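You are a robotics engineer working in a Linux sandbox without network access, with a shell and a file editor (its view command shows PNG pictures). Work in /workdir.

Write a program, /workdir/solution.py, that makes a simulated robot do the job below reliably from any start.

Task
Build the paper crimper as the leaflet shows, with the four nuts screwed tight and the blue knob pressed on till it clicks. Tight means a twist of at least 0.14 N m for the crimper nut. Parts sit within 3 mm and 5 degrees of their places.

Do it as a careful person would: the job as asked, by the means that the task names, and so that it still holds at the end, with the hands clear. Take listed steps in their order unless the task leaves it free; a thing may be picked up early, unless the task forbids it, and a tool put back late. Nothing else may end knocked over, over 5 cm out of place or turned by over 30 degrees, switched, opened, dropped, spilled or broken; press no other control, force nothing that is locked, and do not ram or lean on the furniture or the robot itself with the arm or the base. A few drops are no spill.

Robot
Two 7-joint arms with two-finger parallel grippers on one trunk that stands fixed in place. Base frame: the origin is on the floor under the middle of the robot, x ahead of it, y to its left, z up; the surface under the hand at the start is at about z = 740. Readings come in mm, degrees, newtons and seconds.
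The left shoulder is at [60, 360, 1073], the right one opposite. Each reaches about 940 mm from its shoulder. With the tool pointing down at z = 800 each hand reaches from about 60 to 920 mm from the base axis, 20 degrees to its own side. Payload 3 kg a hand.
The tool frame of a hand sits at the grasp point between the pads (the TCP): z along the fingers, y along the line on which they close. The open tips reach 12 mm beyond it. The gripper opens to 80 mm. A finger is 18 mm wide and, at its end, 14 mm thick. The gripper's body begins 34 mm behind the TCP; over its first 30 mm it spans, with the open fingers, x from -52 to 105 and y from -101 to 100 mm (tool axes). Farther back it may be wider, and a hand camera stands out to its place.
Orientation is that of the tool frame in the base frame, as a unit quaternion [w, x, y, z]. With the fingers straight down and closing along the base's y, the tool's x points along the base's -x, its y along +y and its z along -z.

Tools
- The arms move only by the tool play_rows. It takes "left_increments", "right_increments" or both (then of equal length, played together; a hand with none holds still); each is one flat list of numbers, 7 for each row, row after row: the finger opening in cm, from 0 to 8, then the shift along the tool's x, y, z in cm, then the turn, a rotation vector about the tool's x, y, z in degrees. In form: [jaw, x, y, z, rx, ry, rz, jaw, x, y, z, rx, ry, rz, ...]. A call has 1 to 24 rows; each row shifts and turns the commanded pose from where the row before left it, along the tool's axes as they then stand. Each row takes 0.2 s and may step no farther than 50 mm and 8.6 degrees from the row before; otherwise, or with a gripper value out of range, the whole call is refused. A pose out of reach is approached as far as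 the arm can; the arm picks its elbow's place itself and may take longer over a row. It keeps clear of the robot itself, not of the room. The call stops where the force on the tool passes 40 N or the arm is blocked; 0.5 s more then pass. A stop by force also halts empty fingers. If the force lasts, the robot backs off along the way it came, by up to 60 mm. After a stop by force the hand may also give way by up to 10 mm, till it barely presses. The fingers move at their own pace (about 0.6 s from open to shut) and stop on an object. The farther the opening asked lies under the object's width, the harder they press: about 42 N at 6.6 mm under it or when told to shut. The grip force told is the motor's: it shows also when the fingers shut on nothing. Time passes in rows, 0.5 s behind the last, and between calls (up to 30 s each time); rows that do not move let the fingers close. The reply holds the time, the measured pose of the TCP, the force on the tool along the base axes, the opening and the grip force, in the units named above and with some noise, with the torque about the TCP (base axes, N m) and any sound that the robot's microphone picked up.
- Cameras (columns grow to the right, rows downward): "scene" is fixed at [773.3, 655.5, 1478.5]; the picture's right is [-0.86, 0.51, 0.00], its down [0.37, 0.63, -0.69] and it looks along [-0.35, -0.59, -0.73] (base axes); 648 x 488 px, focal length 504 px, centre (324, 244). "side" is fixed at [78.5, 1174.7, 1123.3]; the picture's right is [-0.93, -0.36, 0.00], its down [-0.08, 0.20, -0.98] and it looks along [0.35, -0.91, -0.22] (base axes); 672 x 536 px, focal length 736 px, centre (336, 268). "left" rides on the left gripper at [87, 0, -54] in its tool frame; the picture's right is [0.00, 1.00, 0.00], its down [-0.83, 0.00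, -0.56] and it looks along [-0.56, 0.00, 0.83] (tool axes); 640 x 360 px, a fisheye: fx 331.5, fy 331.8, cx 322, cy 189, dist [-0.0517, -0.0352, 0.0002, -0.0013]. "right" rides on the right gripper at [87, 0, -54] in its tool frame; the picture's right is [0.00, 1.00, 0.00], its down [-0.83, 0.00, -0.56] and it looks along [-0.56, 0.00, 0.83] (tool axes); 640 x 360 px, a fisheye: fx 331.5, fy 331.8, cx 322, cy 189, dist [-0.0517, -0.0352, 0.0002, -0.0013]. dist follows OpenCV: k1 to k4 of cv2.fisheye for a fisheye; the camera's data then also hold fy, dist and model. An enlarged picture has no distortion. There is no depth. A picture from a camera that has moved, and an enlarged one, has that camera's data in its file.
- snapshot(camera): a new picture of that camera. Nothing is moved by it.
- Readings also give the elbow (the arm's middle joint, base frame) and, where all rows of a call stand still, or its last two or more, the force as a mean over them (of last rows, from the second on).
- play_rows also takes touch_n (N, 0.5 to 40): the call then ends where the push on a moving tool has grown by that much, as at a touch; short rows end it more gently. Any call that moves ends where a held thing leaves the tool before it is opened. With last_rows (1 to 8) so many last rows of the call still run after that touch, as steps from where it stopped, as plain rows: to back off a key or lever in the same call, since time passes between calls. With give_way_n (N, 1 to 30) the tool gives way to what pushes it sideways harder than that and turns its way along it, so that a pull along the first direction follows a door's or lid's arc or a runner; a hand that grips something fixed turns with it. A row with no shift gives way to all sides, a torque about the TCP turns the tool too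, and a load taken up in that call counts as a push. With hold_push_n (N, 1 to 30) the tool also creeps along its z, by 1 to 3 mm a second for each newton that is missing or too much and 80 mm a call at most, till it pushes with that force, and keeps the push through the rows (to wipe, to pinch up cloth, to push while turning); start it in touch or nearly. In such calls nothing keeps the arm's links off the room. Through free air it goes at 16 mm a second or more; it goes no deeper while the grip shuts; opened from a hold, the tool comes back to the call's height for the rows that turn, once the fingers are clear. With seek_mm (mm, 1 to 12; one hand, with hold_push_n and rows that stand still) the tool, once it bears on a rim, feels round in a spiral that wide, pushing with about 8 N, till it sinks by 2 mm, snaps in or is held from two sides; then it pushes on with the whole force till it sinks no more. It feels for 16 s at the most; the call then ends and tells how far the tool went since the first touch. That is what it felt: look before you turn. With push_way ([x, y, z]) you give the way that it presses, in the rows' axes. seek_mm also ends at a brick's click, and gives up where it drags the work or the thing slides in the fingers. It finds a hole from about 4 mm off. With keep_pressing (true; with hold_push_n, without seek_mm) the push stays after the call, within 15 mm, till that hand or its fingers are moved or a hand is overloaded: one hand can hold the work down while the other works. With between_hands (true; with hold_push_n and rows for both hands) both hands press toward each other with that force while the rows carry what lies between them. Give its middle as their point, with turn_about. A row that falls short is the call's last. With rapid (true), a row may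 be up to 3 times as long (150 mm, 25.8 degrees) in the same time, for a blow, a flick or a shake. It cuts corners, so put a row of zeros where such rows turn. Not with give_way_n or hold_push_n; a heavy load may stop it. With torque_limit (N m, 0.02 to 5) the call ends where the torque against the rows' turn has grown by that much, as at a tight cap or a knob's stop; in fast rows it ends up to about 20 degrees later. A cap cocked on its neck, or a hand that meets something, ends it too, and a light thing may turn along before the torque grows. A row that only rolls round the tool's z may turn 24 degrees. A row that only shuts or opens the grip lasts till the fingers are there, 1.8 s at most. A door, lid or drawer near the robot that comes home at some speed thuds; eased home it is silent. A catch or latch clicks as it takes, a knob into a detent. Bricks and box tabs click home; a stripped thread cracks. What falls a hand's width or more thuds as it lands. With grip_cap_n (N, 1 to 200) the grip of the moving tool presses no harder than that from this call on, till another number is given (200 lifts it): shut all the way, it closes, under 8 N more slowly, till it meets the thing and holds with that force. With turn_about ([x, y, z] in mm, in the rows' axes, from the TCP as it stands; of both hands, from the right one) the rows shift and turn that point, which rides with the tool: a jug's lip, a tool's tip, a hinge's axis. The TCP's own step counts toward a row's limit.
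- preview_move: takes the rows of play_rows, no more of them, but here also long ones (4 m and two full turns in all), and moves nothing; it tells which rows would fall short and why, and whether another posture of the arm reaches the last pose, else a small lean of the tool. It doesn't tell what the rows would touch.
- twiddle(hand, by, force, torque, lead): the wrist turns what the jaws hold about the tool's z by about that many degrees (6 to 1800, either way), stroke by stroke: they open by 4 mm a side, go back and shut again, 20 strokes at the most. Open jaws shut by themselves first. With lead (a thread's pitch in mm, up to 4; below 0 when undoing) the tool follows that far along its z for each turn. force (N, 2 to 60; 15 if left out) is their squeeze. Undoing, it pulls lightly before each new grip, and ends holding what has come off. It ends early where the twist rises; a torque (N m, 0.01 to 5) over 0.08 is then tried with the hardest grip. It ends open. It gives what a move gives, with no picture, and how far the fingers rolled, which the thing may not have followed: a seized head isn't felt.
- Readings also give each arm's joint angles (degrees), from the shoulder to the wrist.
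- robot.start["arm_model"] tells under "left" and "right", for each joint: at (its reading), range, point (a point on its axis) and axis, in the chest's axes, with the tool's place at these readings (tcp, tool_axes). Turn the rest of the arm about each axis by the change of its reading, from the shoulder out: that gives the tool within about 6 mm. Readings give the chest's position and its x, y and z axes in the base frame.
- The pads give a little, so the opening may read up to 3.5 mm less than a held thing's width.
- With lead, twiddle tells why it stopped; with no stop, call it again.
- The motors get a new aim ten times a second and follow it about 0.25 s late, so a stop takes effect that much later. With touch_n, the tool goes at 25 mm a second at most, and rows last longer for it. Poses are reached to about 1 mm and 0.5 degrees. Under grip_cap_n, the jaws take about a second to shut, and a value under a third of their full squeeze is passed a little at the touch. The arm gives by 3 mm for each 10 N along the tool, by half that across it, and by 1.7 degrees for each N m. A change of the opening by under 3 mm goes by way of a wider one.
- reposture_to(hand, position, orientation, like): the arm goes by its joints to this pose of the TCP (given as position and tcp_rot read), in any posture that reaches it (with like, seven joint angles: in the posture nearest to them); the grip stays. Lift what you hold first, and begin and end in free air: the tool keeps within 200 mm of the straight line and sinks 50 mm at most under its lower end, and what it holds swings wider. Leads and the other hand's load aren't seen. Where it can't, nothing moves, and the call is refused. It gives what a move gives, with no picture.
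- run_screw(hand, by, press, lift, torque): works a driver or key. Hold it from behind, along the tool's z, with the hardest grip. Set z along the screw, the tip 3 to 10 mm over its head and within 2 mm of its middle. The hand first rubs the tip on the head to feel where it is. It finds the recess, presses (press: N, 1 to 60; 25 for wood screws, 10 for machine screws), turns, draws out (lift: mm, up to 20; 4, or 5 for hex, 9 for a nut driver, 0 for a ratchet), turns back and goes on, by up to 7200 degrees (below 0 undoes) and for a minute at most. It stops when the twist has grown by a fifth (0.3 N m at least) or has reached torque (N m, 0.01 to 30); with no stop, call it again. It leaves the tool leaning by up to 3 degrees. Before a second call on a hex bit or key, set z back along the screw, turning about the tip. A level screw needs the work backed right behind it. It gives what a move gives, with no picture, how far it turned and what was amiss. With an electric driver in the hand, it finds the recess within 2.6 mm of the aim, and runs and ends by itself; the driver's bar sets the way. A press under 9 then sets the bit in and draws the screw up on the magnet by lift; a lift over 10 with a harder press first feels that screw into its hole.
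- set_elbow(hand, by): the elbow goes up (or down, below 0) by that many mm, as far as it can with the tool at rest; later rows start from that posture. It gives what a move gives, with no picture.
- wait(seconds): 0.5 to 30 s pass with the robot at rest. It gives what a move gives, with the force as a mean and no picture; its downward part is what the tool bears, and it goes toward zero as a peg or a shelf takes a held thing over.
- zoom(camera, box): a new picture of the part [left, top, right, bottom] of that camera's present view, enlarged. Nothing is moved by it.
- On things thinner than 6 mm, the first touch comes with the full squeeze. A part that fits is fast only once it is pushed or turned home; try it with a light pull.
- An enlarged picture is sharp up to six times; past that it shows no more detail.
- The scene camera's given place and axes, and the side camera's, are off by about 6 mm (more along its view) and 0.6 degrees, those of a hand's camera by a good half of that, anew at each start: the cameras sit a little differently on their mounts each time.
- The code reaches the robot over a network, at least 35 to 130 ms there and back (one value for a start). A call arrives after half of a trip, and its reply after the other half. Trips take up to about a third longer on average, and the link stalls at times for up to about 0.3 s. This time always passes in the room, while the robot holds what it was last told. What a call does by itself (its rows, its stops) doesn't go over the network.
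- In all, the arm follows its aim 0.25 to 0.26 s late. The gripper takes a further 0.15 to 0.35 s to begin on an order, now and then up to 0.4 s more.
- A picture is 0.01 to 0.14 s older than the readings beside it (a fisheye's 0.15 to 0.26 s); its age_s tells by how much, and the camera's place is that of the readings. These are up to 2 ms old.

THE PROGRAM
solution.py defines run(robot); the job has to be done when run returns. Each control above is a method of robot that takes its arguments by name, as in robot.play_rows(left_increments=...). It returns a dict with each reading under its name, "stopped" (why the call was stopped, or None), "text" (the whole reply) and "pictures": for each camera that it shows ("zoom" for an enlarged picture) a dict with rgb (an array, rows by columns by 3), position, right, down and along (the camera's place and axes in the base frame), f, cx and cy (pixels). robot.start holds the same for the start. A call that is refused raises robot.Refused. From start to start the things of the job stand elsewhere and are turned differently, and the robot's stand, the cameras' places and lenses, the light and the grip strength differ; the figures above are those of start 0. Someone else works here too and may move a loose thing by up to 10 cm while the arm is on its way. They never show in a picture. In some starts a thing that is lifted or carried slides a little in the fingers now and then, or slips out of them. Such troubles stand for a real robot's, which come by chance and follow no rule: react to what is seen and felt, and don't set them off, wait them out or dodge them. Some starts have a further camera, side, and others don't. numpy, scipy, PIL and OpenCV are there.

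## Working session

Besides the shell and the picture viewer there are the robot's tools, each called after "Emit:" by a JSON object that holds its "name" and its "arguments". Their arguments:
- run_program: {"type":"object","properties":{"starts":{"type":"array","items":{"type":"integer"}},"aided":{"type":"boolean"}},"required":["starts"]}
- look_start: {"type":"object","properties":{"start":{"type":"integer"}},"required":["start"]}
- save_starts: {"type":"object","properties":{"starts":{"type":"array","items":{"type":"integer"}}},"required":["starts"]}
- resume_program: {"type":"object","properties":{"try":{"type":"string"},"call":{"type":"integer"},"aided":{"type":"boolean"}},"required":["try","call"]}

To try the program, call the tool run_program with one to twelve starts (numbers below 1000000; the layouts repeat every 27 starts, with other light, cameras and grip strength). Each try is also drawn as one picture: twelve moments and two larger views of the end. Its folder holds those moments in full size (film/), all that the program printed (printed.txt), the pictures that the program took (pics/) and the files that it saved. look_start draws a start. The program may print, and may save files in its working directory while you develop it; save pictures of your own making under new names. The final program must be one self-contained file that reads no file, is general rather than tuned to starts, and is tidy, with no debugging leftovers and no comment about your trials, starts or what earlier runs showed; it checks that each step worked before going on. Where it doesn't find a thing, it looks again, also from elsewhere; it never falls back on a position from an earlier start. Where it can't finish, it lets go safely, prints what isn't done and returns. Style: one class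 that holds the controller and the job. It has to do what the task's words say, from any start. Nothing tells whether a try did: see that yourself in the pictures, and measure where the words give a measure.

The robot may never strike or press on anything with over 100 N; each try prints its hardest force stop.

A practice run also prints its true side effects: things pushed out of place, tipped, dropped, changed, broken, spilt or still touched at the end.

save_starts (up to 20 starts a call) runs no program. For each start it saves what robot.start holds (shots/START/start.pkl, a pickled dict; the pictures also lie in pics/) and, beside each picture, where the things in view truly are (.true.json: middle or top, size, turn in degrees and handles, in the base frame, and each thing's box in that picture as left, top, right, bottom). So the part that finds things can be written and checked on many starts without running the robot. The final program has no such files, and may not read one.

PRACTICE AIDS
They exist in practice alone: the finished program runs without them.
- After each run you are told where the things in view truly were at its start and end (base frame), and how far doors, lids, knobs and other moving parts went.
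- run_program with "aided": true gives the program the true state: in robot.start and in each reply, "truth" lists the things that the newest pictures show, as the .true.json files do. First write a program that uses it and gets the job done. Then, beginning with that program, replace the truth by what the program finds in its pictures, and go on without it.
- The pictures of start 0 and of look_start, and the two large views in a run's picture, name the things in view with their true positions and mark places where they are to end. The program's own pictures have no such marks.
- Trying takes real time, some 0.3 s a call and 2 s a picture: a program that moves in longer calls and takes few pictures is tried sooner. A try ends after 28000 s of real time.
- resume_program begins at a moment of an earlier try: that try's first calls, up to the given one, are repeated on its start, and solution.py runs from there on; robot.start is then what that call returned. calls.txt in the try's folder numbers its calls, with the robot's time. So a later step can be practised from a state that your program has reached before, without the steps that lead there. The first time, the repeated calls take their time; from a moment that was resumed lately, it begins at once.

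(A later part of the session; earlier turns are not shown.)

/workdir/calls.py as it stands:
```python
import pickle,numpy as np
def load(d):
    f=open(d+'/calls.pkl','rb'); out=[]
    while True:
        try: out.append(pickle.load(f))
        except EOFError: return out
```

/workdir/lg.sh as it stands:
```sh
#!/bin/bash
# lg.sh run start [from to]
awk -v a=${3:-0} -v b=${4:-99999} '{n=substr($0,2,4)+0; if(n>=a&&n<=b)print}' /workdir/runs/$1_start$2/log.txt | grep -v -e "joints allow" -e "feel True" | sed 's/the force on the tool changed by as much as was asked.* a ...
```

```bash
cd /workdir; grep -H "SETBACK" runs/019_start*/log.txt | sed 's/runs.019_//; s/.log.txt//' | cut -c1-170; grep -h PROBE runs/019_start*/log.txt | sed 's/.*PROBE//; s/0\.\([0-9][0-9]\)[0-9]/\1/g' | cut -c1-110
```

```text
start2:[ 394  435.1] SETBACK the bearing cap has turned in the fingers
start2:[ 478  530.4] SETBACK the bearing cap is not held as it should be
start24:[ 130  139.7] SETBACK the lower bearing is not held as it should be
start32:[ 874 1588.4] SETBACK the right hand was stopped on its way: stopped in row 8 (right hand): the held thing left the tool; the commanded pose is now the measured o
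start37:[ 798 1303.3] SETBACK the nut is no longer where it was
start40:[ 265  300.1] SETBACK the left hand was stopped on its way: stopped in row 8 (left hand): the held thing left the tool; the commanded pose is now the measured one
start44:[  25   26.3] SETBACK the base was not found
start44:[ 297  346.8] SETBACK the left hand was stopped on its way: stopped in row 2 (left hand): the held thing left the tool; the commanded pose is now the measured one
start44:[ 443  529.1] SETBACK the base is not where it was
start44:[ 483  586.0] SETBACK a finger met something beside the middle bearing
start44:[ 535  638.1] SETBACK the base is not where it was
start44:[ 591  695.6] SETBACK the middle bearing is not seen in its place
start44:[1155 1636.5] SETBACK the nut is not held as it should be
start44:[1370 2155.3] SETBACK the knob is no longer where it was
start6:[ 419  448.4] SETBACK the bearing cap is no longer where it was
 left grip 22.6 00 05 09 06 -03 -16 -15 -01 -03 -02 -00 04 11 20 15 21 19 17
 left grip 22.2 00 -02 -22 -20 -19 -20 -12 -06 -03 -02 -01 -03 -02 02 04 18 19 16
 left grip 22.7 00 00 -09 -04 -12 -11 -11 -09 -01 -01 -02 -01 03 14 11 15 26 18
 left grip 22.7 -00 -03 -19 -21 -18 -19 -13 -06 -01 -01 -02 -01 06 10 07 12 10 22
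 left grip 27.8 01 -07 -13 -16 -12 -10 -01 13 -17 -14 15 31 15 07 10 02 -03 -08
 left grip 27.9 -00 04 01 00 04 11 -13 -10 -05 02 03 10 16 31 25 20 21 15
 left grip 28.2 -01 06 16 10 06 -18 -14 -08 -01 00 -01 03 10 16 25 26 21 16
 left grip 28.1 -01 07 05 08 12 -08 -14 -08 -03 03 02 11 19 17 31 25 22 19
 left grip 31.9 01 -00 -16 -16 -19 -10 -01 16 -14 -14 16 31 17 14 10 02 -00 -06
 left grip 32.0 -00 02 -01 -01 00 07 -14 -14 -09 -03 01 11 15 29 27 21 16 13
 right grip 31.8 -00 -01 -20 -20 -20 -20 -12 -07 02 -00 -00 -02 -02 02 05 08 07 07
 right grip 31.5 -00 04 01 06 12 -08 -15 -12 -07 -01 06 09 18 16 32 27 25 19
 left grip 31.0 -00 -00 -15 -10 -08 -02 06 -00 -08 -11 14 17 23 14 10 03 03 01
 left grip 30.7 -01 -00 -10 -14 -09 -10 -01 09 -17 -09 09 30 22 08 05 01 -00 -03
 right grip 31.0 -01 02 -01 00 01 10 -19 -11 -05 -00 07 11 16 25 26 21 16 13
 right grip 30.7 -00 02 -09 -04 03 00 02 -14 -15 -06 11 16 14 23 23 20 17 12
 left grip 43.2 -00 07 04 09 11 -17 -19 -10 -05 -02 02 12 14 18 37 45 37 32
 left grip 42.5 -00 -10 -17 -21 -18 -16 -14 -07 -01 -01 -00 -04 00 -09 04 07 08 17
 left grip 43.3 -00 -00 -12 -18 -14 -08 10 -19 -17 -10 14 19 40 29 24 12 10 00
 left grip 43.1 -00 00 -07 -07 -03 02 -12 -18 -12 -05 10 16 19 41 39 27 17 15
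 left grip 44.1 -01 -10 -23 -21 -23 -20 -12 -03 00 01 -01 -03 -00 16 15 16 24 51
 left grip 44.2 -01 00 -00 00 -02 06 -16 -13 -03 -00 06 12 14 47 46 33 29 25
 left grip 44.1 -00 04 -02 -01 03 06 -09 -12 -08 -05 04 03 10 48 37 29 25 24
 left grip 44.4 -01 -01 -23 -24 -23 -17 -08 -04 01 -01 00 01 05 02 -06 -05 11 17
 left grip 26.9 -00 -02 -23 -21 -17 -18 -15 -05 -02 -01 -02 -01 03 04 11 13 18 18
 left grip 26.6 00 05 08 10 02 -12 -12 -11 -04 -02 -01 02 06 07 13 27 24 19
 left grip 26.7 -01 -00 -17 -17 -10 -06 02 17 -17 -16 16 25 19 06 08 01 -04 -06
 left grip 26.9 01 01 -01 -04 -02 02 10 -16 -07 -00 10 16 21 17 17 14 06 02
 right grip 32.8 -00 -01 -17 -18 -14 -14 -13 -03 -00 -02 -00 -02 -09 00 06 10 16 19
 right grip 33.3 00 -04 -15 -21 -16 -14 -11 -07 00 -00 00 -00 -00 01 01 04 14 18
 right grip 33.4 00 05 -02 -09 -09 -14 -06 -07 -00 -03 -03 -00 05 11 15 23 29 26
 right grip 32.8 -00 -06 -15 -13 -14 -12 -10 -07 -02 -02 -04 00 -04 -02 06 11 12 17
 left grip 36.2 -00 03 -11 -05 -05 -00 -14 -13 -06 -02 05 09 15 34 35 26 23 17
 left grip 35.7 -00 -09 -20 -22 -20 -17 -14 -07 -02 00 -00 -00 04 02 11 14 21 23
 left grip 36.2 00 02 -19 -19 -19 -16 -05 -03 -02 02 -01 03 06 13 19 18 43 36
 left grip 35.6 00 -10 -22 -22 -23 -21 -07 -04 -04 -01 -00 00 06 14 16 17 18 40
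```

```bash
cd /workdir; n=$(grep -n "STEP fill knob" runs/019_start44/log.txt | head -1 | cut -d: -f1); tail -n +$n runs/019_start44/log.txt | grep -v -e "stops so far" -e "feel True" | sed 's/the force on the tool changed by as much as was asked.* at \[/touch at [/; s/  */ /g' | cut -c1-190 | head -60
```

```text
[1348 2126.5] STEP fill knob cpu 231 wall 3791
[1358 2132.9] lying score 0.72 off 6.6
[1358 2132.9] inspect knob [707. 1.] sc 1.00 -> [700.4 2.2 764.9] head -11.5 lean 0.7 | err [-0.6 0.2 0.9] tyaw 48.0 ttilt 0
[1358 2132.9] choose none 0.0s
[1360 2132.9] choose left w 40 cost 0.29 pick [ 699.9 2.2 776.9 -176.5 0.5 -5.6 0. ] place [483.3 129.9 776.3 -44.9 3.5 3.5 -0. ] SPOT 1.4s
[1369 2155.3] measure left knob sc 0.10 d [-2.5 -3.1 0.4] r [ 0.4 -0.3 0.2] -> [697.9 -0.9 765.2] head -11.3 lean 1.1 | err [ -6.1 -78.9 1.2] tyaw 48.0 ttilt 0
[1370 2155.3] SETBACK the knob is no longer where it was
```

```bash
cd /workdir; python - <<'E'
from calls import load
import numpy as np,glob
for d in sorted(glob.glob('runs/019_start*')):
    C=load(d); seqs=[]; cur=[]
    for n,name,k,r in C:
        h=[x for x in ('left','right') if x+'_increments' in k]
        inc=np.reshape(k[h[0]+'_increments'],(-1,7)) if h else None
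        if h and len(inc)==2 and inc[0,0]==0 and abs(inc[0,6]-2)<.01 and abs(inc[1,6])<1e-6: cur.append(r[h[0]+'_wrist_torque'][2]); g=r[h[0]+'_grasp_force']
        elif cur: seqs.append((g,cur)); cur=[]
    print(d[9:],'grip',seqs[0][0],' | '.join(f"n{len(s)} {max(np.convolve(s,np.ones(4)/4)[:len(s)]):.2f} last {s[-1]:.2f}" for g,s in seqs))
    if d.endswith(('t6','t15')):
        for g,s in seqs: print('    ',' '.join(f'{100*v:.0f}' for v in s))
E
./lg.sh 019 44 0 60 | grep -v sightings | cut -c1-170; ./lg.sh 019 44 280 610 | grep -v -e "stops so far" -e sightings | cut -c1-185
```

```text
start15 grip 23.2 n6 0.25 last 0.27 | n25 0.23 last 0.23 | n23 0.25 last 0.31 | n4 0.26 last 0.34
     22 16 24 17 33 27
     22 23 21 19 21 17 14 15 15 13 9 0 10 6 5 3 1 -1 -5 5 17 19 24 25 23
     18 26 22 20 17 14 10 11 12 5 4 4 -2 -2 -7 -4 18 24 26 16 25 28 31
     21 26 22 34
start2 grip 27.8 n19 0.24 last 0.36 | n21 0.25 last 0.39 | n18 0.25 last 0.37 | n9 0.24 last 0.26
start24 grip 32.2 n9 0.27 last 0.40 | n16 0.24 last 0.35 | n20 0.26 last 0.36 | n8 0.24 last 0.30
start32 grip 30.6 n9 0.27 last 0.35 | n12 0.27 last 0.37 | n15 0.24 last 0.35 | n17 0.27 last 0.38
start37 grip 42.8 n9 0.33 last 0.49 | n12 0.26 last 0.36 | n16 0.25 last 0.40 | n21 0.26 last 0.51
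start40 grip 44.2 n5 0.30 last 0.50 | n18 0.36 last 0.55 | n9 0.29 last 0.46 | n17 0.27 last 0.43
start44 grip 30.5 n24 0.31 last 0.35 | n15 0.28 last 0.41 | n9 0.26 last 0.38 | n16 0.26 last 0.38
start45 grip 26.9 n22 0.27 last 0.33 | n10 0.24 last 0.22 | n17 0.26 last 0.31 | n10 0.27 last 0.36
start6 grip 33.4 n8 0.27 last 0.35 | n9 0.29 last 0.44 | n24 0.28 last 0.37 | n9 0.29 last 0.39
     3 22 18 19 24 21 27 35
     -1 -5 -10 3 16 27 20 24 44
     10 20 21 21 20 15 29 25 15 20 17 13 10 5 6 2 -4 -2 -9 -9 14 21 40 37
     17 18 20 19 17 18 21 38 39
start7 grip 35.8 n17 0.29 last 0.49 | n4 0.26 last 0.37 | n4 0.35 last 0.45 | n6 0.28 last 0.38
[ 0 0.0] STEP get_ready cpu 1 wall 0
[ 0 0.0] survey
[ 25 26.3] SETBACK the base was not found
[ 25 26.3] STEP get_ready cpu 7 wall 41
[ 25 26.3] survey
[ 51 59.0] surveyed base [601.1 -23. 749. ] head 0.9 lean 0.0 | err [3.1 7. 0. ] tyaw -90.0 ttilt 0 board [600.9 -23.8 749. ] leaflet [766. -25.6 740. ]
[ 57 73.2] measure left base sc 0.77 d [ 3.7 -5.7 -2.5] r [ 0.1 -0. -0.4] -> [604.7 -28.7 746.5] head 0.5 lean 0.1 | err [ 6.7 1.2 -2.5] tyaw -90.0 ttilt 0
[ 283 329.8] lying score 0.74 off 1.7
[ 283 329.8] inspect middle bearing [451. 337.] sc 0.99 -> [448.6 333.1 763.2] head 25.1 lean 0.0 | err [-0.4 0.1 1.2] tyaw 115.0 ttilt 0
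[ 285 329.8] choose left w 16 cost 0.08 pick [448.6 333.1 777.7 25.1 0. -0. 0. ] place [597.7 32.4 814.7 0. 0. -0. 0. ] seat 0.2s
[ 290 336.6] measure left middle bearing sc 0.77 d [-0.3 0. -0.3] r [0.1 0.3 0.1] -> [448.2 333.1 762.9] head 25.3 lean 0.3 | err [-0.8 0.1 0.9] tyaw 115.0 ttilt 0
[ 296 345.6] picked gap 16.1
[ 297 346.8] stopped: stopped in row 2 (left hand): the held thing left the tool; the comman at [446.7 332.2 845. ] F [-2. -0.6 1.9]
[ 297 346.8] SETBACK the left hand was stopped on its way: stopped in row 2 (left hand): the held thing left the tool; the commanded pose is now the measured one
[ 298 348.0] STEP fill middle bearing cpu 48 wall 469
[ 309 356.2] lying score 0.77 off 2.4
[ 309 356.2] inspect middle bearing [759. 281.] sc 0.98 -> [756.4 285.4 762. ] head 92.4 lean 0.7 | err [ 0.4 0.4 -0. ] tyaw 3.0 ttilt 0
[ 311 356.2] choose left w 16 cost 0.18 pick [756.2 285.5 776.5 -87.6 -0.4 -0.6 0. ] place [597.7 32.4 814.7 0. -0. 0. 0. ] seat 0.2s
[ 317 365.7] measure left middle bearing sc 0.76 d [-0.1 -0.1 0.1] r [0.2 0.5 0.2] -> [756.3 285.3 762.1] head 92.6 lean 0.3 | err [0.3 0.3 0.1] tyaw 3.0 ttilt 0
[ 323 374.4] picked gap 15.5
[ 328 380.5] measure left base sc 0.58 d [0.2 0.1 0. ] r [ 0. -0. 0.] -> [598. -29.5 749. ] head 0.1 lean 0.0 | err [-0. 0.5 0. ] tyaw -90.0 ttilt 0
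[ 329 380.5] measure left middle bearing sc 0.63 d [ 0.3 0.4 -0.1] r [-0.3 0.2 -0.3] -> [598.4 33.3 872.4] head 179.8 lean 0.5 | err [ 0.4 0.3 -0.6] tyaw 90.0 ttilt 1
[ 330 380.5] measure left middle bearing sc 0.59 d [ 0.5 0.4 -0.2] r [-0.3 0.1 -0.3] -> [598.6 33.3 872.2] head 179.8 lean 0.4 | err [ 0.6 0.3 -0.8] tyaw 90.0 ttilt 1
[ 335 386.8] stopped: stopped in row 3 (left hand): the force on the tool changed by as much at [596. 32.2 874.3] F [ 0.2 -0.4 -0.1]
[ 335 386.8] feel False off [-1.9 0.1 58.4] rot [-0.1 -0.1 0.1] F [ 0.2 -0.4 -0.1]
[ 339 389.3] measure left base sc 0.61 d [-0.1 -0.1 0.1] r [ 0. -0. 0.] -> [597.8 -29.5 749.1] head 0.1 lean 0.0 | err [-0.2 0.5 0.1] tyaw -90.0 ttilt 0
[ 340 389.3] measure left middle bearing sc 0.73 d [ 0. -0. -0.] r [-0.2 0.1 0.1] -> [597.4 31.8 873.7] head -179.8 lean 0.3 | err [ 0.4 0.8 -0.3] tyaw 90.0 ttilt 1
[ 345 394.9] stopped: stopped in row 3 (left hand): the force on the tool changed by as much at [597.5 31.7 873.1] F [ 0.3 0.9 -0.4]
[ 345 394.9] feel False off [-0.2 -0.3 57.2] rot [ 0. -0.4 0. ] F [ 0.3 0.9 -0.4]
[ 346 417.4] text play_rows the left tool went since the first touch: [-4.3, 3.2, 0.0]
[ 346 417.4] let_go gap 15.5 part [593.2 35.1 799.8] head -178.6 lean 0.6 | err [ 0.2 0.1 -1.2] tyaw 92.0 ttilt 0
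[ 351 423.7] measure left middle bearing sc 0.29 d [-0.7 2.2 -7.4] r [-0.5 -0.8 1.3] -> [597. 34.7 795.1] head 1.4 lean 0.9 | err [ 4. -0.3 -4.9] tyaw 92.0 ttilt 0
[ 352 423.7] measure left middle bearing sc 0.31 d [-0.1 1.9 -2.4] r [-0.9 0.1 0.6] -> [597.6 34.4 808.1] head 0.7 lean 0.9 | err [ 4.6 -0.6 8.1] tyaw 92.0 ttilt 0
[ 353 423.7] measure left middle bearing sc 0.25 d [0.3 0.7 6.8] r [ 0.4 0. -1.1] -> [598. 33.2 825.3] head -1.0 lean 0.4 | err [ 5. -1.8 25.3] tyaw 92.0 ttilt 0
[ 354 423.7] measure left middle bearing sc 0.26 d [-0.2 0.6 0.2] r [ 0.3 -0.8 -1. ] -> [597.6 33. 826.7] head -0.9 lean 0.8 | err [ 4.6 -2. 26.7] tyaw 92.0 ttilt 0
[ 355 423.7] measure left middle bearing sc 0.26 d [-0.5 0.4 -7.1] r [ 0.3 -0.1 -0.6] -> [597.2 32.8 827.5] head -0.5 lean 0.4 | err [ 4.2 -2.2 27.5] tyaw 92.0 ttilt 0
[ 358 428.4] measure left base sc 0.56 d [-2.2 2.4 0. ] r [-0. 0. 2.] -> [595.7 -27.2 749.1] head 2.0 lean 0.0 | err [-0.3 0.8 0.1] tyaw -88.0 ttilt 0
[ 359 428.4] measure left middle bearing sc 0.68 d [-0.8 0.4 -2. ] r [ 0.4 -0.4 -0.4] -> [592.7 35.1 800.5] head 1.7 lean 0.6 | err [-0.3 0.1 0.5] tyaw 92.0 ttilt 0
[ 359 428.4] height_in -0.0
[ 359 428.4] STEP fill middle bearing cpu 56 wall 645
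[ 359 428.4] survey
[ 385 459.1] surveyed base [595.5 -27.6 748.9] head 2.1 lean 0.0 | err [-0.5 0.4 -0.1] tyaw -88.0 ttilt 0 board [598.1 -29.8 748.9] leaflet [763. -30.4 739.9]
[ 395 479.8] lying score 0.73 off 1.6
[ 395 479.8] inspect middle bearing [459. 313.] sc 1.00 -> [458.1 313.3 757.3] head 31.5 lean 89.9 | err [0.1 0.3 0.3] tyaw -158.0 ttilt 90
[ 397 479.8] choose left w 70 cost 1.08 pick [455.4 317.7 766.1 -58.6 -25.5 -16. 0. ] place [597.5 -80.7 805.5 92.1 -60. -2.2 0. ] seat 0.2s
[ 404 489.5] measure left middle bearing sc 0.77 d [ 0.4 0. -0.6] r [-0.3 0.4 -0. ] -> [458.5 313.3 756.7] head 31.5 lean 89.9 | err [ 0.5 0.3 -0.3] tyaw -158.0 ttilt 90
[ 410 498.0] picked gap 69.3
[ 416 506.6] measure left base sc 0.00 d [0. 0. 0.] r [ 0. 0. -0.] -> [595.5 -27.6 749. ] head 2.1 lean 0.0 | err [-0.5 0.4 0. ] tyaw -88.0 ttilt 0
[ 417 506.6] measure left base sc 0.69 d [-2. 4.8 -0. ] r [0. 0. 1.5] -> [593.4 -22.7 749. ] head 3.6 lean 0.0 | err [-2.6 5.3 0. ] tyaw -88.0 ttilt 0
[ 418 506.6] measure left middle bearing sc 0.69 d [-0.3 0.3 0.9] r [-0.9 -0.1 0.2] -> [596.7 -89.9 878.8] head -177.8 lean 179.1 | err [-0.3 0.1 1.8] tyaw 92.0 ttilt 180
[ 423 512.9] stopped: stopped in row 2 (left hand): the force on the tool changed by as much at [597.6 -76.1 865.2] F [0.6 0.6 0. ]
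[ 423 512.9] feel False off [ 0.4 0.4 31.7] rot [ 0.2 0.1 -0.3] F [0.6 0.6 0. ]
[ 428 516.2] measure left base sc 0.00 d [0. 0. 0.] r [ 0. 0. -0.] -> [593.4 -22.7 749. ] head 3.6 lean 0.0 | err [-2.6 5.3 0. ] tyaw -88.0 ttilt 0
[ 429 516.2] measure left base sc 0.00 d [0. 0. 0.] r [ 0. 0. -0.] -> [593.4 -22.7 749. ] head 3.6 lean 0.0 | err [-2.6 5.3 0. ] tyaw -88.0 ttilt 0
[ 430 516.2] measure left base sc 0.47 d [19.4 29.1 0. ] r [-0. 0. 4.] -> [612.9 6.3 749. ] head 7.6 lean 0.0 | err [16.9 34.3 0. ] tyaw -88.0 ttilt 0
[ 431 516.2] measure left middle bearing sc 0.77 d [-0. 0. 0.1] r [0. 0. 0.1] -> [597.7 -84.2 879.7] head -176.1 lean 179.8 | err [-0.3 -0.2 1.7] tyaw 94.0 ttilt 179
[ 436 525.1] stopped: stopped in row 4 (left hand): the force on the tool changed by as much at [620.5 -48.8 858.4] F [-0.9 -1.1 1.7]
[ 436 525.1] feel False off [ 0. -1.7 25. ] rot [ 0.1 -0. -0.2] F [-0.9 -1.1 1.7]
[ 437 526.4] stopped: stopped in row 3 (left hand): the force on the tool changed by as much at [620.9 -49.7 857.6] F [-0.2 -2. 1. ]
[ 437 526.4] feel False off [ 0.4 -0.9 24.2] rot [ 0.4 -0.1 0.3] F [-0.2 -2. 1. ]
[ 441 529.1] measure left base sc 0.00 d [0. 0. 0.] r [ 0. 0. -0.] -> [612.9 6.3 749. ] head 7.6 lean 0.0 | err [16.9 34.3 0. ] tyaw -88.0 ttilt 0
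[ 442 529.1] measure left base sc 0.00 d [0. 0. 0.] r [ 0. 0. -0.] -> [612.9 6.3 749. ] head 7.6 lean 0.0 | err [16.9 34.3 0. ] tyaw -88.0 ttilt 0
[ 443 529.1] measure left base sc 0.00 d [0. 0. 0.] r [ 0. 0. -0.] -> [612.9 6.3 749. ] head 7.6 lean 0.0 | err [16.9 34.3 0. ] tyaw -88.0 ttilt 0
[ 443 529.1] SETBACK the base is not where it was
[ 445 531.9] choose left w 70 cost 1.08 pick [455.4 317.7 766.1 -58.6 -25.5 -16. 0. ] place [ 476.2 -109.6 768.8 179.8 -0.2 -44.1 0. ] SPOT 0.1s
[ 453 550.1] stopped: stopped in row 13 (left hand): the force on the tool changed by as muc at [ 478.7 -106.7 770.5] F [ 0.2 -0.5 0.5]
[ 453 550.1] feel False off [2.5 2.9 5.7] rot [ 0.1 -0.1 0.1] F [ 0.2 -0.5 0.5]
[ 453 550.1] let_go gap 69.3 part [ 485.7 -107.1 765.6] head -89.8 lean 165.1 | err [ 0.7 -0.1 1.6] tyaw -180.0 ttilt 164
[ 455 552.8] STEP fill middle bearing cpu 78 wall 837
[ 472 573.3] lying score 0.73 off 4.7
[ 472 573.3] inspect middle bearing [ 483.2 -110. ] sc 1.10 -> [ 480.2 -106.6 762.2] head 90.2 lean 0.2 | err [0.2 0.4 0.2] tyaw -180.0 ttilt 180
[ 474 573.3] choose right w 16 cost 0.01 pick [ 480.1 -106.7 776.7 90.2 0.2 -0. 0. ] place [621.1 -55.1 815. 7.6 0. 0. -0. ] seat 0.1s
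[ 480 581.9] measure right middle bearing sc 0.81 d [-0.5 -0.1 0.3] r [-0.4 -0.1 -0.1] -> [ 479.7 -106.7 762.4] head 90.1 lean 0.2 | err [-0.3 0.3 0.4] tyaw -180.0 ttilt 180
[ 482 585.0] stopped: stopped in row 3 (right hand): the force on the tool passed its limit at [ 479.8 -106.2 811.5] F [ 0.9 0.3 -0.2]
[ 482 585.0] feel False off [ 0.2 0.6 18.6] rot [ 0.3 -0.3 0.1] F [ 0.9 0.3 -0.2]
[ 483 586.0] SETBACK a finger met something beside the middle bearing
[ 483 586.0] STEP fill middle bearing cpu 81 wall 875
[ 494 594.9] lying score 0.78 off 7.6
[ 494 594.9] inspect middle bearing [ 483. -111.] sc 0.99 -> [ 480. -106.6 762.1] head 90.1 lean 0.1 | err [0. 0.4 0.1] tyaw -180.0 ttilt 180
[ 496 594.9] choose right w 70 cost 1.28 pick [ 480. -106.6 776.6 0.1 -0. -0.1 0. ] place [621.1 -55.1 815. 97.6 -0. -0. 0. ] seat 0.2s
[ 500 600.3] measure right middle bearing sc 0.83 d [ 0.4 0.1 -0.1] r [-0. 0.1 -0.1] -> [ 480.4 -106.5 762. ] head 90.0 lean 0.1 | err [0.4 0.5 0. ] tyaw -180.0 ttilt 180
[ 506 608.8] picked gap 69.3
[ 511 615.2] measure right base sc 0.18 d [4.3 2.6 0. ] r [-0. 0. 1.6] -> [617.2 9. 748.7] head 9.2 lean 0.0 | err [21.2 37. -0.3] tyaw -88.0 ttilt 0
[ 512 615.2] measure right base sc 0.24 d [ 17.6 -10.4 -0. ] r [-0. -0. -2.] -> [630.5 -4.1 748.6] head 5.7 lean 0.0 | err [34.5 23.9 -0.4] tyaw -88.0 ttilt 0
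[ 513 615.2] measure right base sc 0.31 d [22.2 8.9 -0. ] r [ 0. -0. -7.] -> [635.1 15.3 748.7] head 0.7 lean 0.0 | err [39.1 43.3 -0.3] tyaw -88.0 ttilt 0
[ 514 615.2] measure right middle bearing sc 0.75 d [-0. -0.5 0.1] r [-0.1 -0.1 0.1] -> [620. -55.4 871.7] head -172.4 lean 0.4 | err [-0. 0.6 -0.3] tyaw -82.0 ttilt 180
[ 519 625.1] stopped: stopped in row 15 (right hand): the force on the tool changed by as mu at [635.5 -47.3 826.6] F [ 0.5 -0.5 0.2]
[ 519 625.1] feel False off [-0.5 -0. 13.1] rot [-0.2 0. -0.1] F [ 0.5 -0.5 0.2]
[ 520 626.4] stopped: stopped in row 3 (right hand): the force on the tool changed by as muc at [635.1 -47.5 826.6] F [ 0.4 -1.5 1. ]
[ 520 626.4] feel False off [-0.4 -0.2 13.1] rot [0. 0. 0.] F [ 0.4 -1.5 1. ]
[ 520 626.4] let_go gap 69.3 part [635. -47. 811.8] head -179.4 lean 0.2 | err [-0. 1. -0.2] tyaw -89.0 ttilt 180
[ 525 631.8] measure right middle bearing sc 0.17 d [-0.2 0.2 0.4] r [-0.1 -0.5 0.1] -> [635.7 -46.5 802.5] head 0.8 lean 0.5 | err [-11.3 2.5 28.5] tyaw -88.0 ttilt 160
[ 526 631.8] measure right middle bearing sc 0.17 d [-0.3 0. -6.9] r [-0.1 -0.1 -0.2] -> [635.6 -46.7 803.3] head 0.5 lean 0.1 | err [-11.4 2.3 29.3] tyaw -88.0 ttilt 160
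[ 527 631.8] measure right middle bearing sc 0.18 d [-0.7 0.1 3.2] r [ 0.1 -0. -0.3] -> [635.2 -46.6 821.4] head 0.4 lean 0.1 | err [-11.8 2.4 47.4] tyaw -88.0 ttilt 160
[ 528 631.8] measure right middle bearing sc 0.17 d [-0.4 -0.4 -3.6] r [ 0.1 0. -0.4] -> [635.5 -47.1 822.5] head 0.3 lean 0.1 | err [-11.5 1.9 48.5] tyaw -88.0 ttilt 160
[ 529 631.8] measure right middle bearing sc 0.13 d [0.5 0.1 7.8] r [ 0.1 -0.1 0.3] -> [636.4 -46.6 842. ] head 1.0 lean 0.1 | err [-10.6 2.4 68. ] tyaw -88.0 ttilt 160
[ 533 638.1] measure right base sc 0.15 d [-0.6 -0.4 0. ] r [-0. -0. 0.6] -> [634.5 14.9 748.7] head 1.3 lean 0.0 | err [38.5 42.9 -0.3] tyaw -88.0 ttilt 0
[ 534 638.1] measure right base sc 0.19 d [25.6 -6.6 0. ] r [-0. 0. 3.4] -> [660.8 8.7 748.7] head 4.1 lean 0.0 | err [64.8 36.7 -0.3] tyaw -88.0 ttilt 0
[ 535 638.1] measure right base sc 0.20 d [26.9 -8.2 0. ] r [-0. -0. 5.2] -> [662.1 7.1 748.7] head 5.9 lean 0.0 | err [66.1 35.1 -0.3] tyaw -88.0 ttilt 0
[ 535 638.1] SETBACK the base is not where it was
[ 535 638.1] survey
[ 559 663.9] surveyed base [595.6 -27.9 748.9] head 1.9 lean 0.0 | err [-0.4 0.1 -0.1] tyaw -88.0 ttilt 0 board [598.3 -29.6 748.9] leaflet [763.4 -30.1 739.9]
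[ 559 663.9] STEP fill middle bearing cpu 100 wall 1013
[ 561 676.2] measure left middle bearing sc 0.18 d [-0.7 -0.6 -1.9] r [ 0.2 -0.2 0.4] -> [597. -90.5 800.4] head 2.3 lean 0.3 | err [-50. -41.5 26.4] tyaw -88.0 ttilt 160
[ 562 676.2] measure left middle bearing sc 0.12 d [ 0. -0.1 1.4] r [ 0.3 -0. -0. ] -> [597.7 -90. 811.7] head 1.9 lean 0.3 | err [-49.3 -41. 37.7] tyaw -88.0 ttilt 160
[ 563 676.2] measure left middle bearing sc 0.15 d [ 0.1 0.1 -0.8] r [0.4 0.5 0.1] -> [597.8 -89.8 817.6] head 2.0 lean 0.6 | err [-49.2 -40.8 43.6] tyaw -88.0 ttilt 160
[ 564 676.2] measure left middle bearing sc 0.11 d [ 0.1 0. -0.2] r [-0.1 0.6 0.1] -> [597.8 -89.8 826.2] head 2.0 lean 0.6 | err [-49.2 -40.8 52.2] tyaw -88.0 ttilt 160
[ 565 676.2] measure left middle bearing sc 0.13 d [0.2 0.2 0.3] r [0.2 0.7 0.1] -> [597.9 -89.6 834.6] head 2.0 lean 0.7 | err [-49.1 -40.6 60.6] tyaw -88.0 ttilt 160
[ 568 681.4] measure left base sc 0.62 d [-0. 0.2 -0.1] r [-0. 0. 0.1] -> [595.6 -27.7 748.9] head 2.0 lean 0.0 | err [-0.4 0.3 -0.1] tyaw -88.0 ttilt 0
[ 569 681.4] measure left middle bearing sc 0.18 d [-0. -0.4 7.4] r [-0.1 0.2 0.7] -> [597.8 -90. 809.9] head 2.7 lean 0.3 | err [-49.2 -41. 35.9] tyaw -88.0 ttilt 160
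[ 570 681.4] measure left middle bearing sc 0.20 d [-0.3 -0.1 0.1] r [-0.2 0.1 0.5] -> [597.5 -89.8 810.6] head 2.6 lean 0.2 | err [-49.5 -40.8 36.6] tyaw -88.0 ttilt 160
[ 571 681.4] measure left middle bearing sc 0.14 d [-0.1 -0. -0.7] r [-0.1 -0.4 -0.2] -> [597.7 -89.6 817.8] head 1.8 lean 0.4 | err [-49.3 -40.6 43.8] tyaw -88.0 ttilt 160
[ 572 681.4] measure left middle bearing sc 0.13 d [ 0. -0.3 -0.1] r [-0.1 0. -0.4] -> [597.8 -89.9 826.4] head 1.7 lean 0.1 | err [-49.2 -40.9 52.4] tyaw -88.0 ttilt 160
[ 573 681.4] measure left middle bearing sc 0.16 d [ 0.2 -0.2 0.8] r [-0.4 0.3 0. ] -> [598. -89.8 835.3] head 2.1 lean 0.5 | err [-49. -40.8 61.3] tyaw -88.0 ttilt 160
[ 576 687.1] measure left base sc 0.62 d [ 0.1 0.1 -0.2] r [-0. -0. 0.] -> [595.7 -27.6 748.8] head 2.1 lean 0.0 | err [-0.3 0.4 -0.2] tyaw -88.0 ttilt 0
[ 577 687.1] measure left middle bearing sc 0.20 d [ 0.2 -1.6 -2.2] r [ 0.3 -0.1 0.6] -> [598.1 -91.1 800.4] head 2.6 lean 0.3 | err [-48.9 -42.1 26.4] tyaw -88.0 ttilt 160
[ 578 687.1] measure left middle bearing sc 0.17 d [-0.3 -1.7 -7.9] r [ 0.3 -0.1 0.6] -> [597.6 -91.2 802.7] head 2.7 lean 0.3 | err [-49.4 -42.2 28.7] tyaw -88.0 ttilt 160
[ 579 687.1] measure left middle bearing sc 0.09 d [-0. 0. -1.1] r [-0. 0.1 -0. ] -> [597.9 -89.5 817.5] head 2.0 lean 0.1 | err [-49.1 -40.5 43.5] tyaw -88.0 ttilt 160
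[ 580 687.1] measure left middle bearing sc 0.11 d [ 0. -0.4 0.2] r [0.2 0.1 0. ] -> [598. -89.9 826.7] head 2.1 lean 0.3 | err [-49. -40.9 52.7] tyaw -88.0 ttilt 160
[ 581 687.1] measure left middle bearing sc 0.19 d [-0.2 2.1 1.9] r [-0.2 0. -0.6] -> [597.7 -87.4 836.5] head 1.4 lean 0.2 | err [-49.3 -38.4 62.5] tyaw -88.0 ttilt 160
[ 586 695.6] measure left base sc 0.70 d [ 0.3 0.2 -0. ] r [-0. 0. -0.1] -> [596. -27.4 749. ] head 2.0 lean 0.0 | err [0. 0.6 0. ] tyaw -88.0 ttilt 0
[ 587 695.6] measure left middle bearing sc 0.14 d [ 0.5 0. -1.6] r [0.1 0.1 0.1] -> [598.6 -89.4 800.9] head 2.1 lean 0.1 | err [-48.4 -40.4 26.9] tyaw -88.0 ttilt 160
[ 588 695.6] measure left middle bearing sc 0.13 d [-0.2 -0. 0.7] r [ 0.3 -0.6 -1. ] -> [597.9 -89.4 811.2] head 1.0 lean 0.7 | err [-49.1 -40.4 37.2] tyaw -88.0 ttilt 160
[ 589 695.6] measure left middle bearing sc 0.12 d [-0.3 0.2 -6.8] r [ 0.2 -0.7 -0.9] -> [597.9 -89.2 811.7] head 1.1 lean 0.7 | err [-49.1 -40.2 37.7] tyaw -88.0 ttilt 160
[ 590 695.6] measure left middle bearing sc 0.08 d [ 0.1 -0.5 10.9] r [ 0.1 -0.8 -1. ] -> [598.2 -89.9 837.5] head 0.9 lean 0.8 | err [-48.8 -40.9 63.5] tyaw -88.0 ttilt 160
[ 591 695.6] measure left middle bearing sc 0.09 d [-0.1 -0.1 4. ] r [ 0.1 -0.2 -0.3] -> [598. -89.5 838.5] head 1.7 lean 0.3 | err [-49. -40.5 64.5] tyaw -88.0 ttilt 160
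[ 591 695.6] SETBACK the middle bearing is not seen in its place
[ 591 695.6] STEP fill middle bearing cpu 108 wall 1085
[ 591 695.6] survey
```

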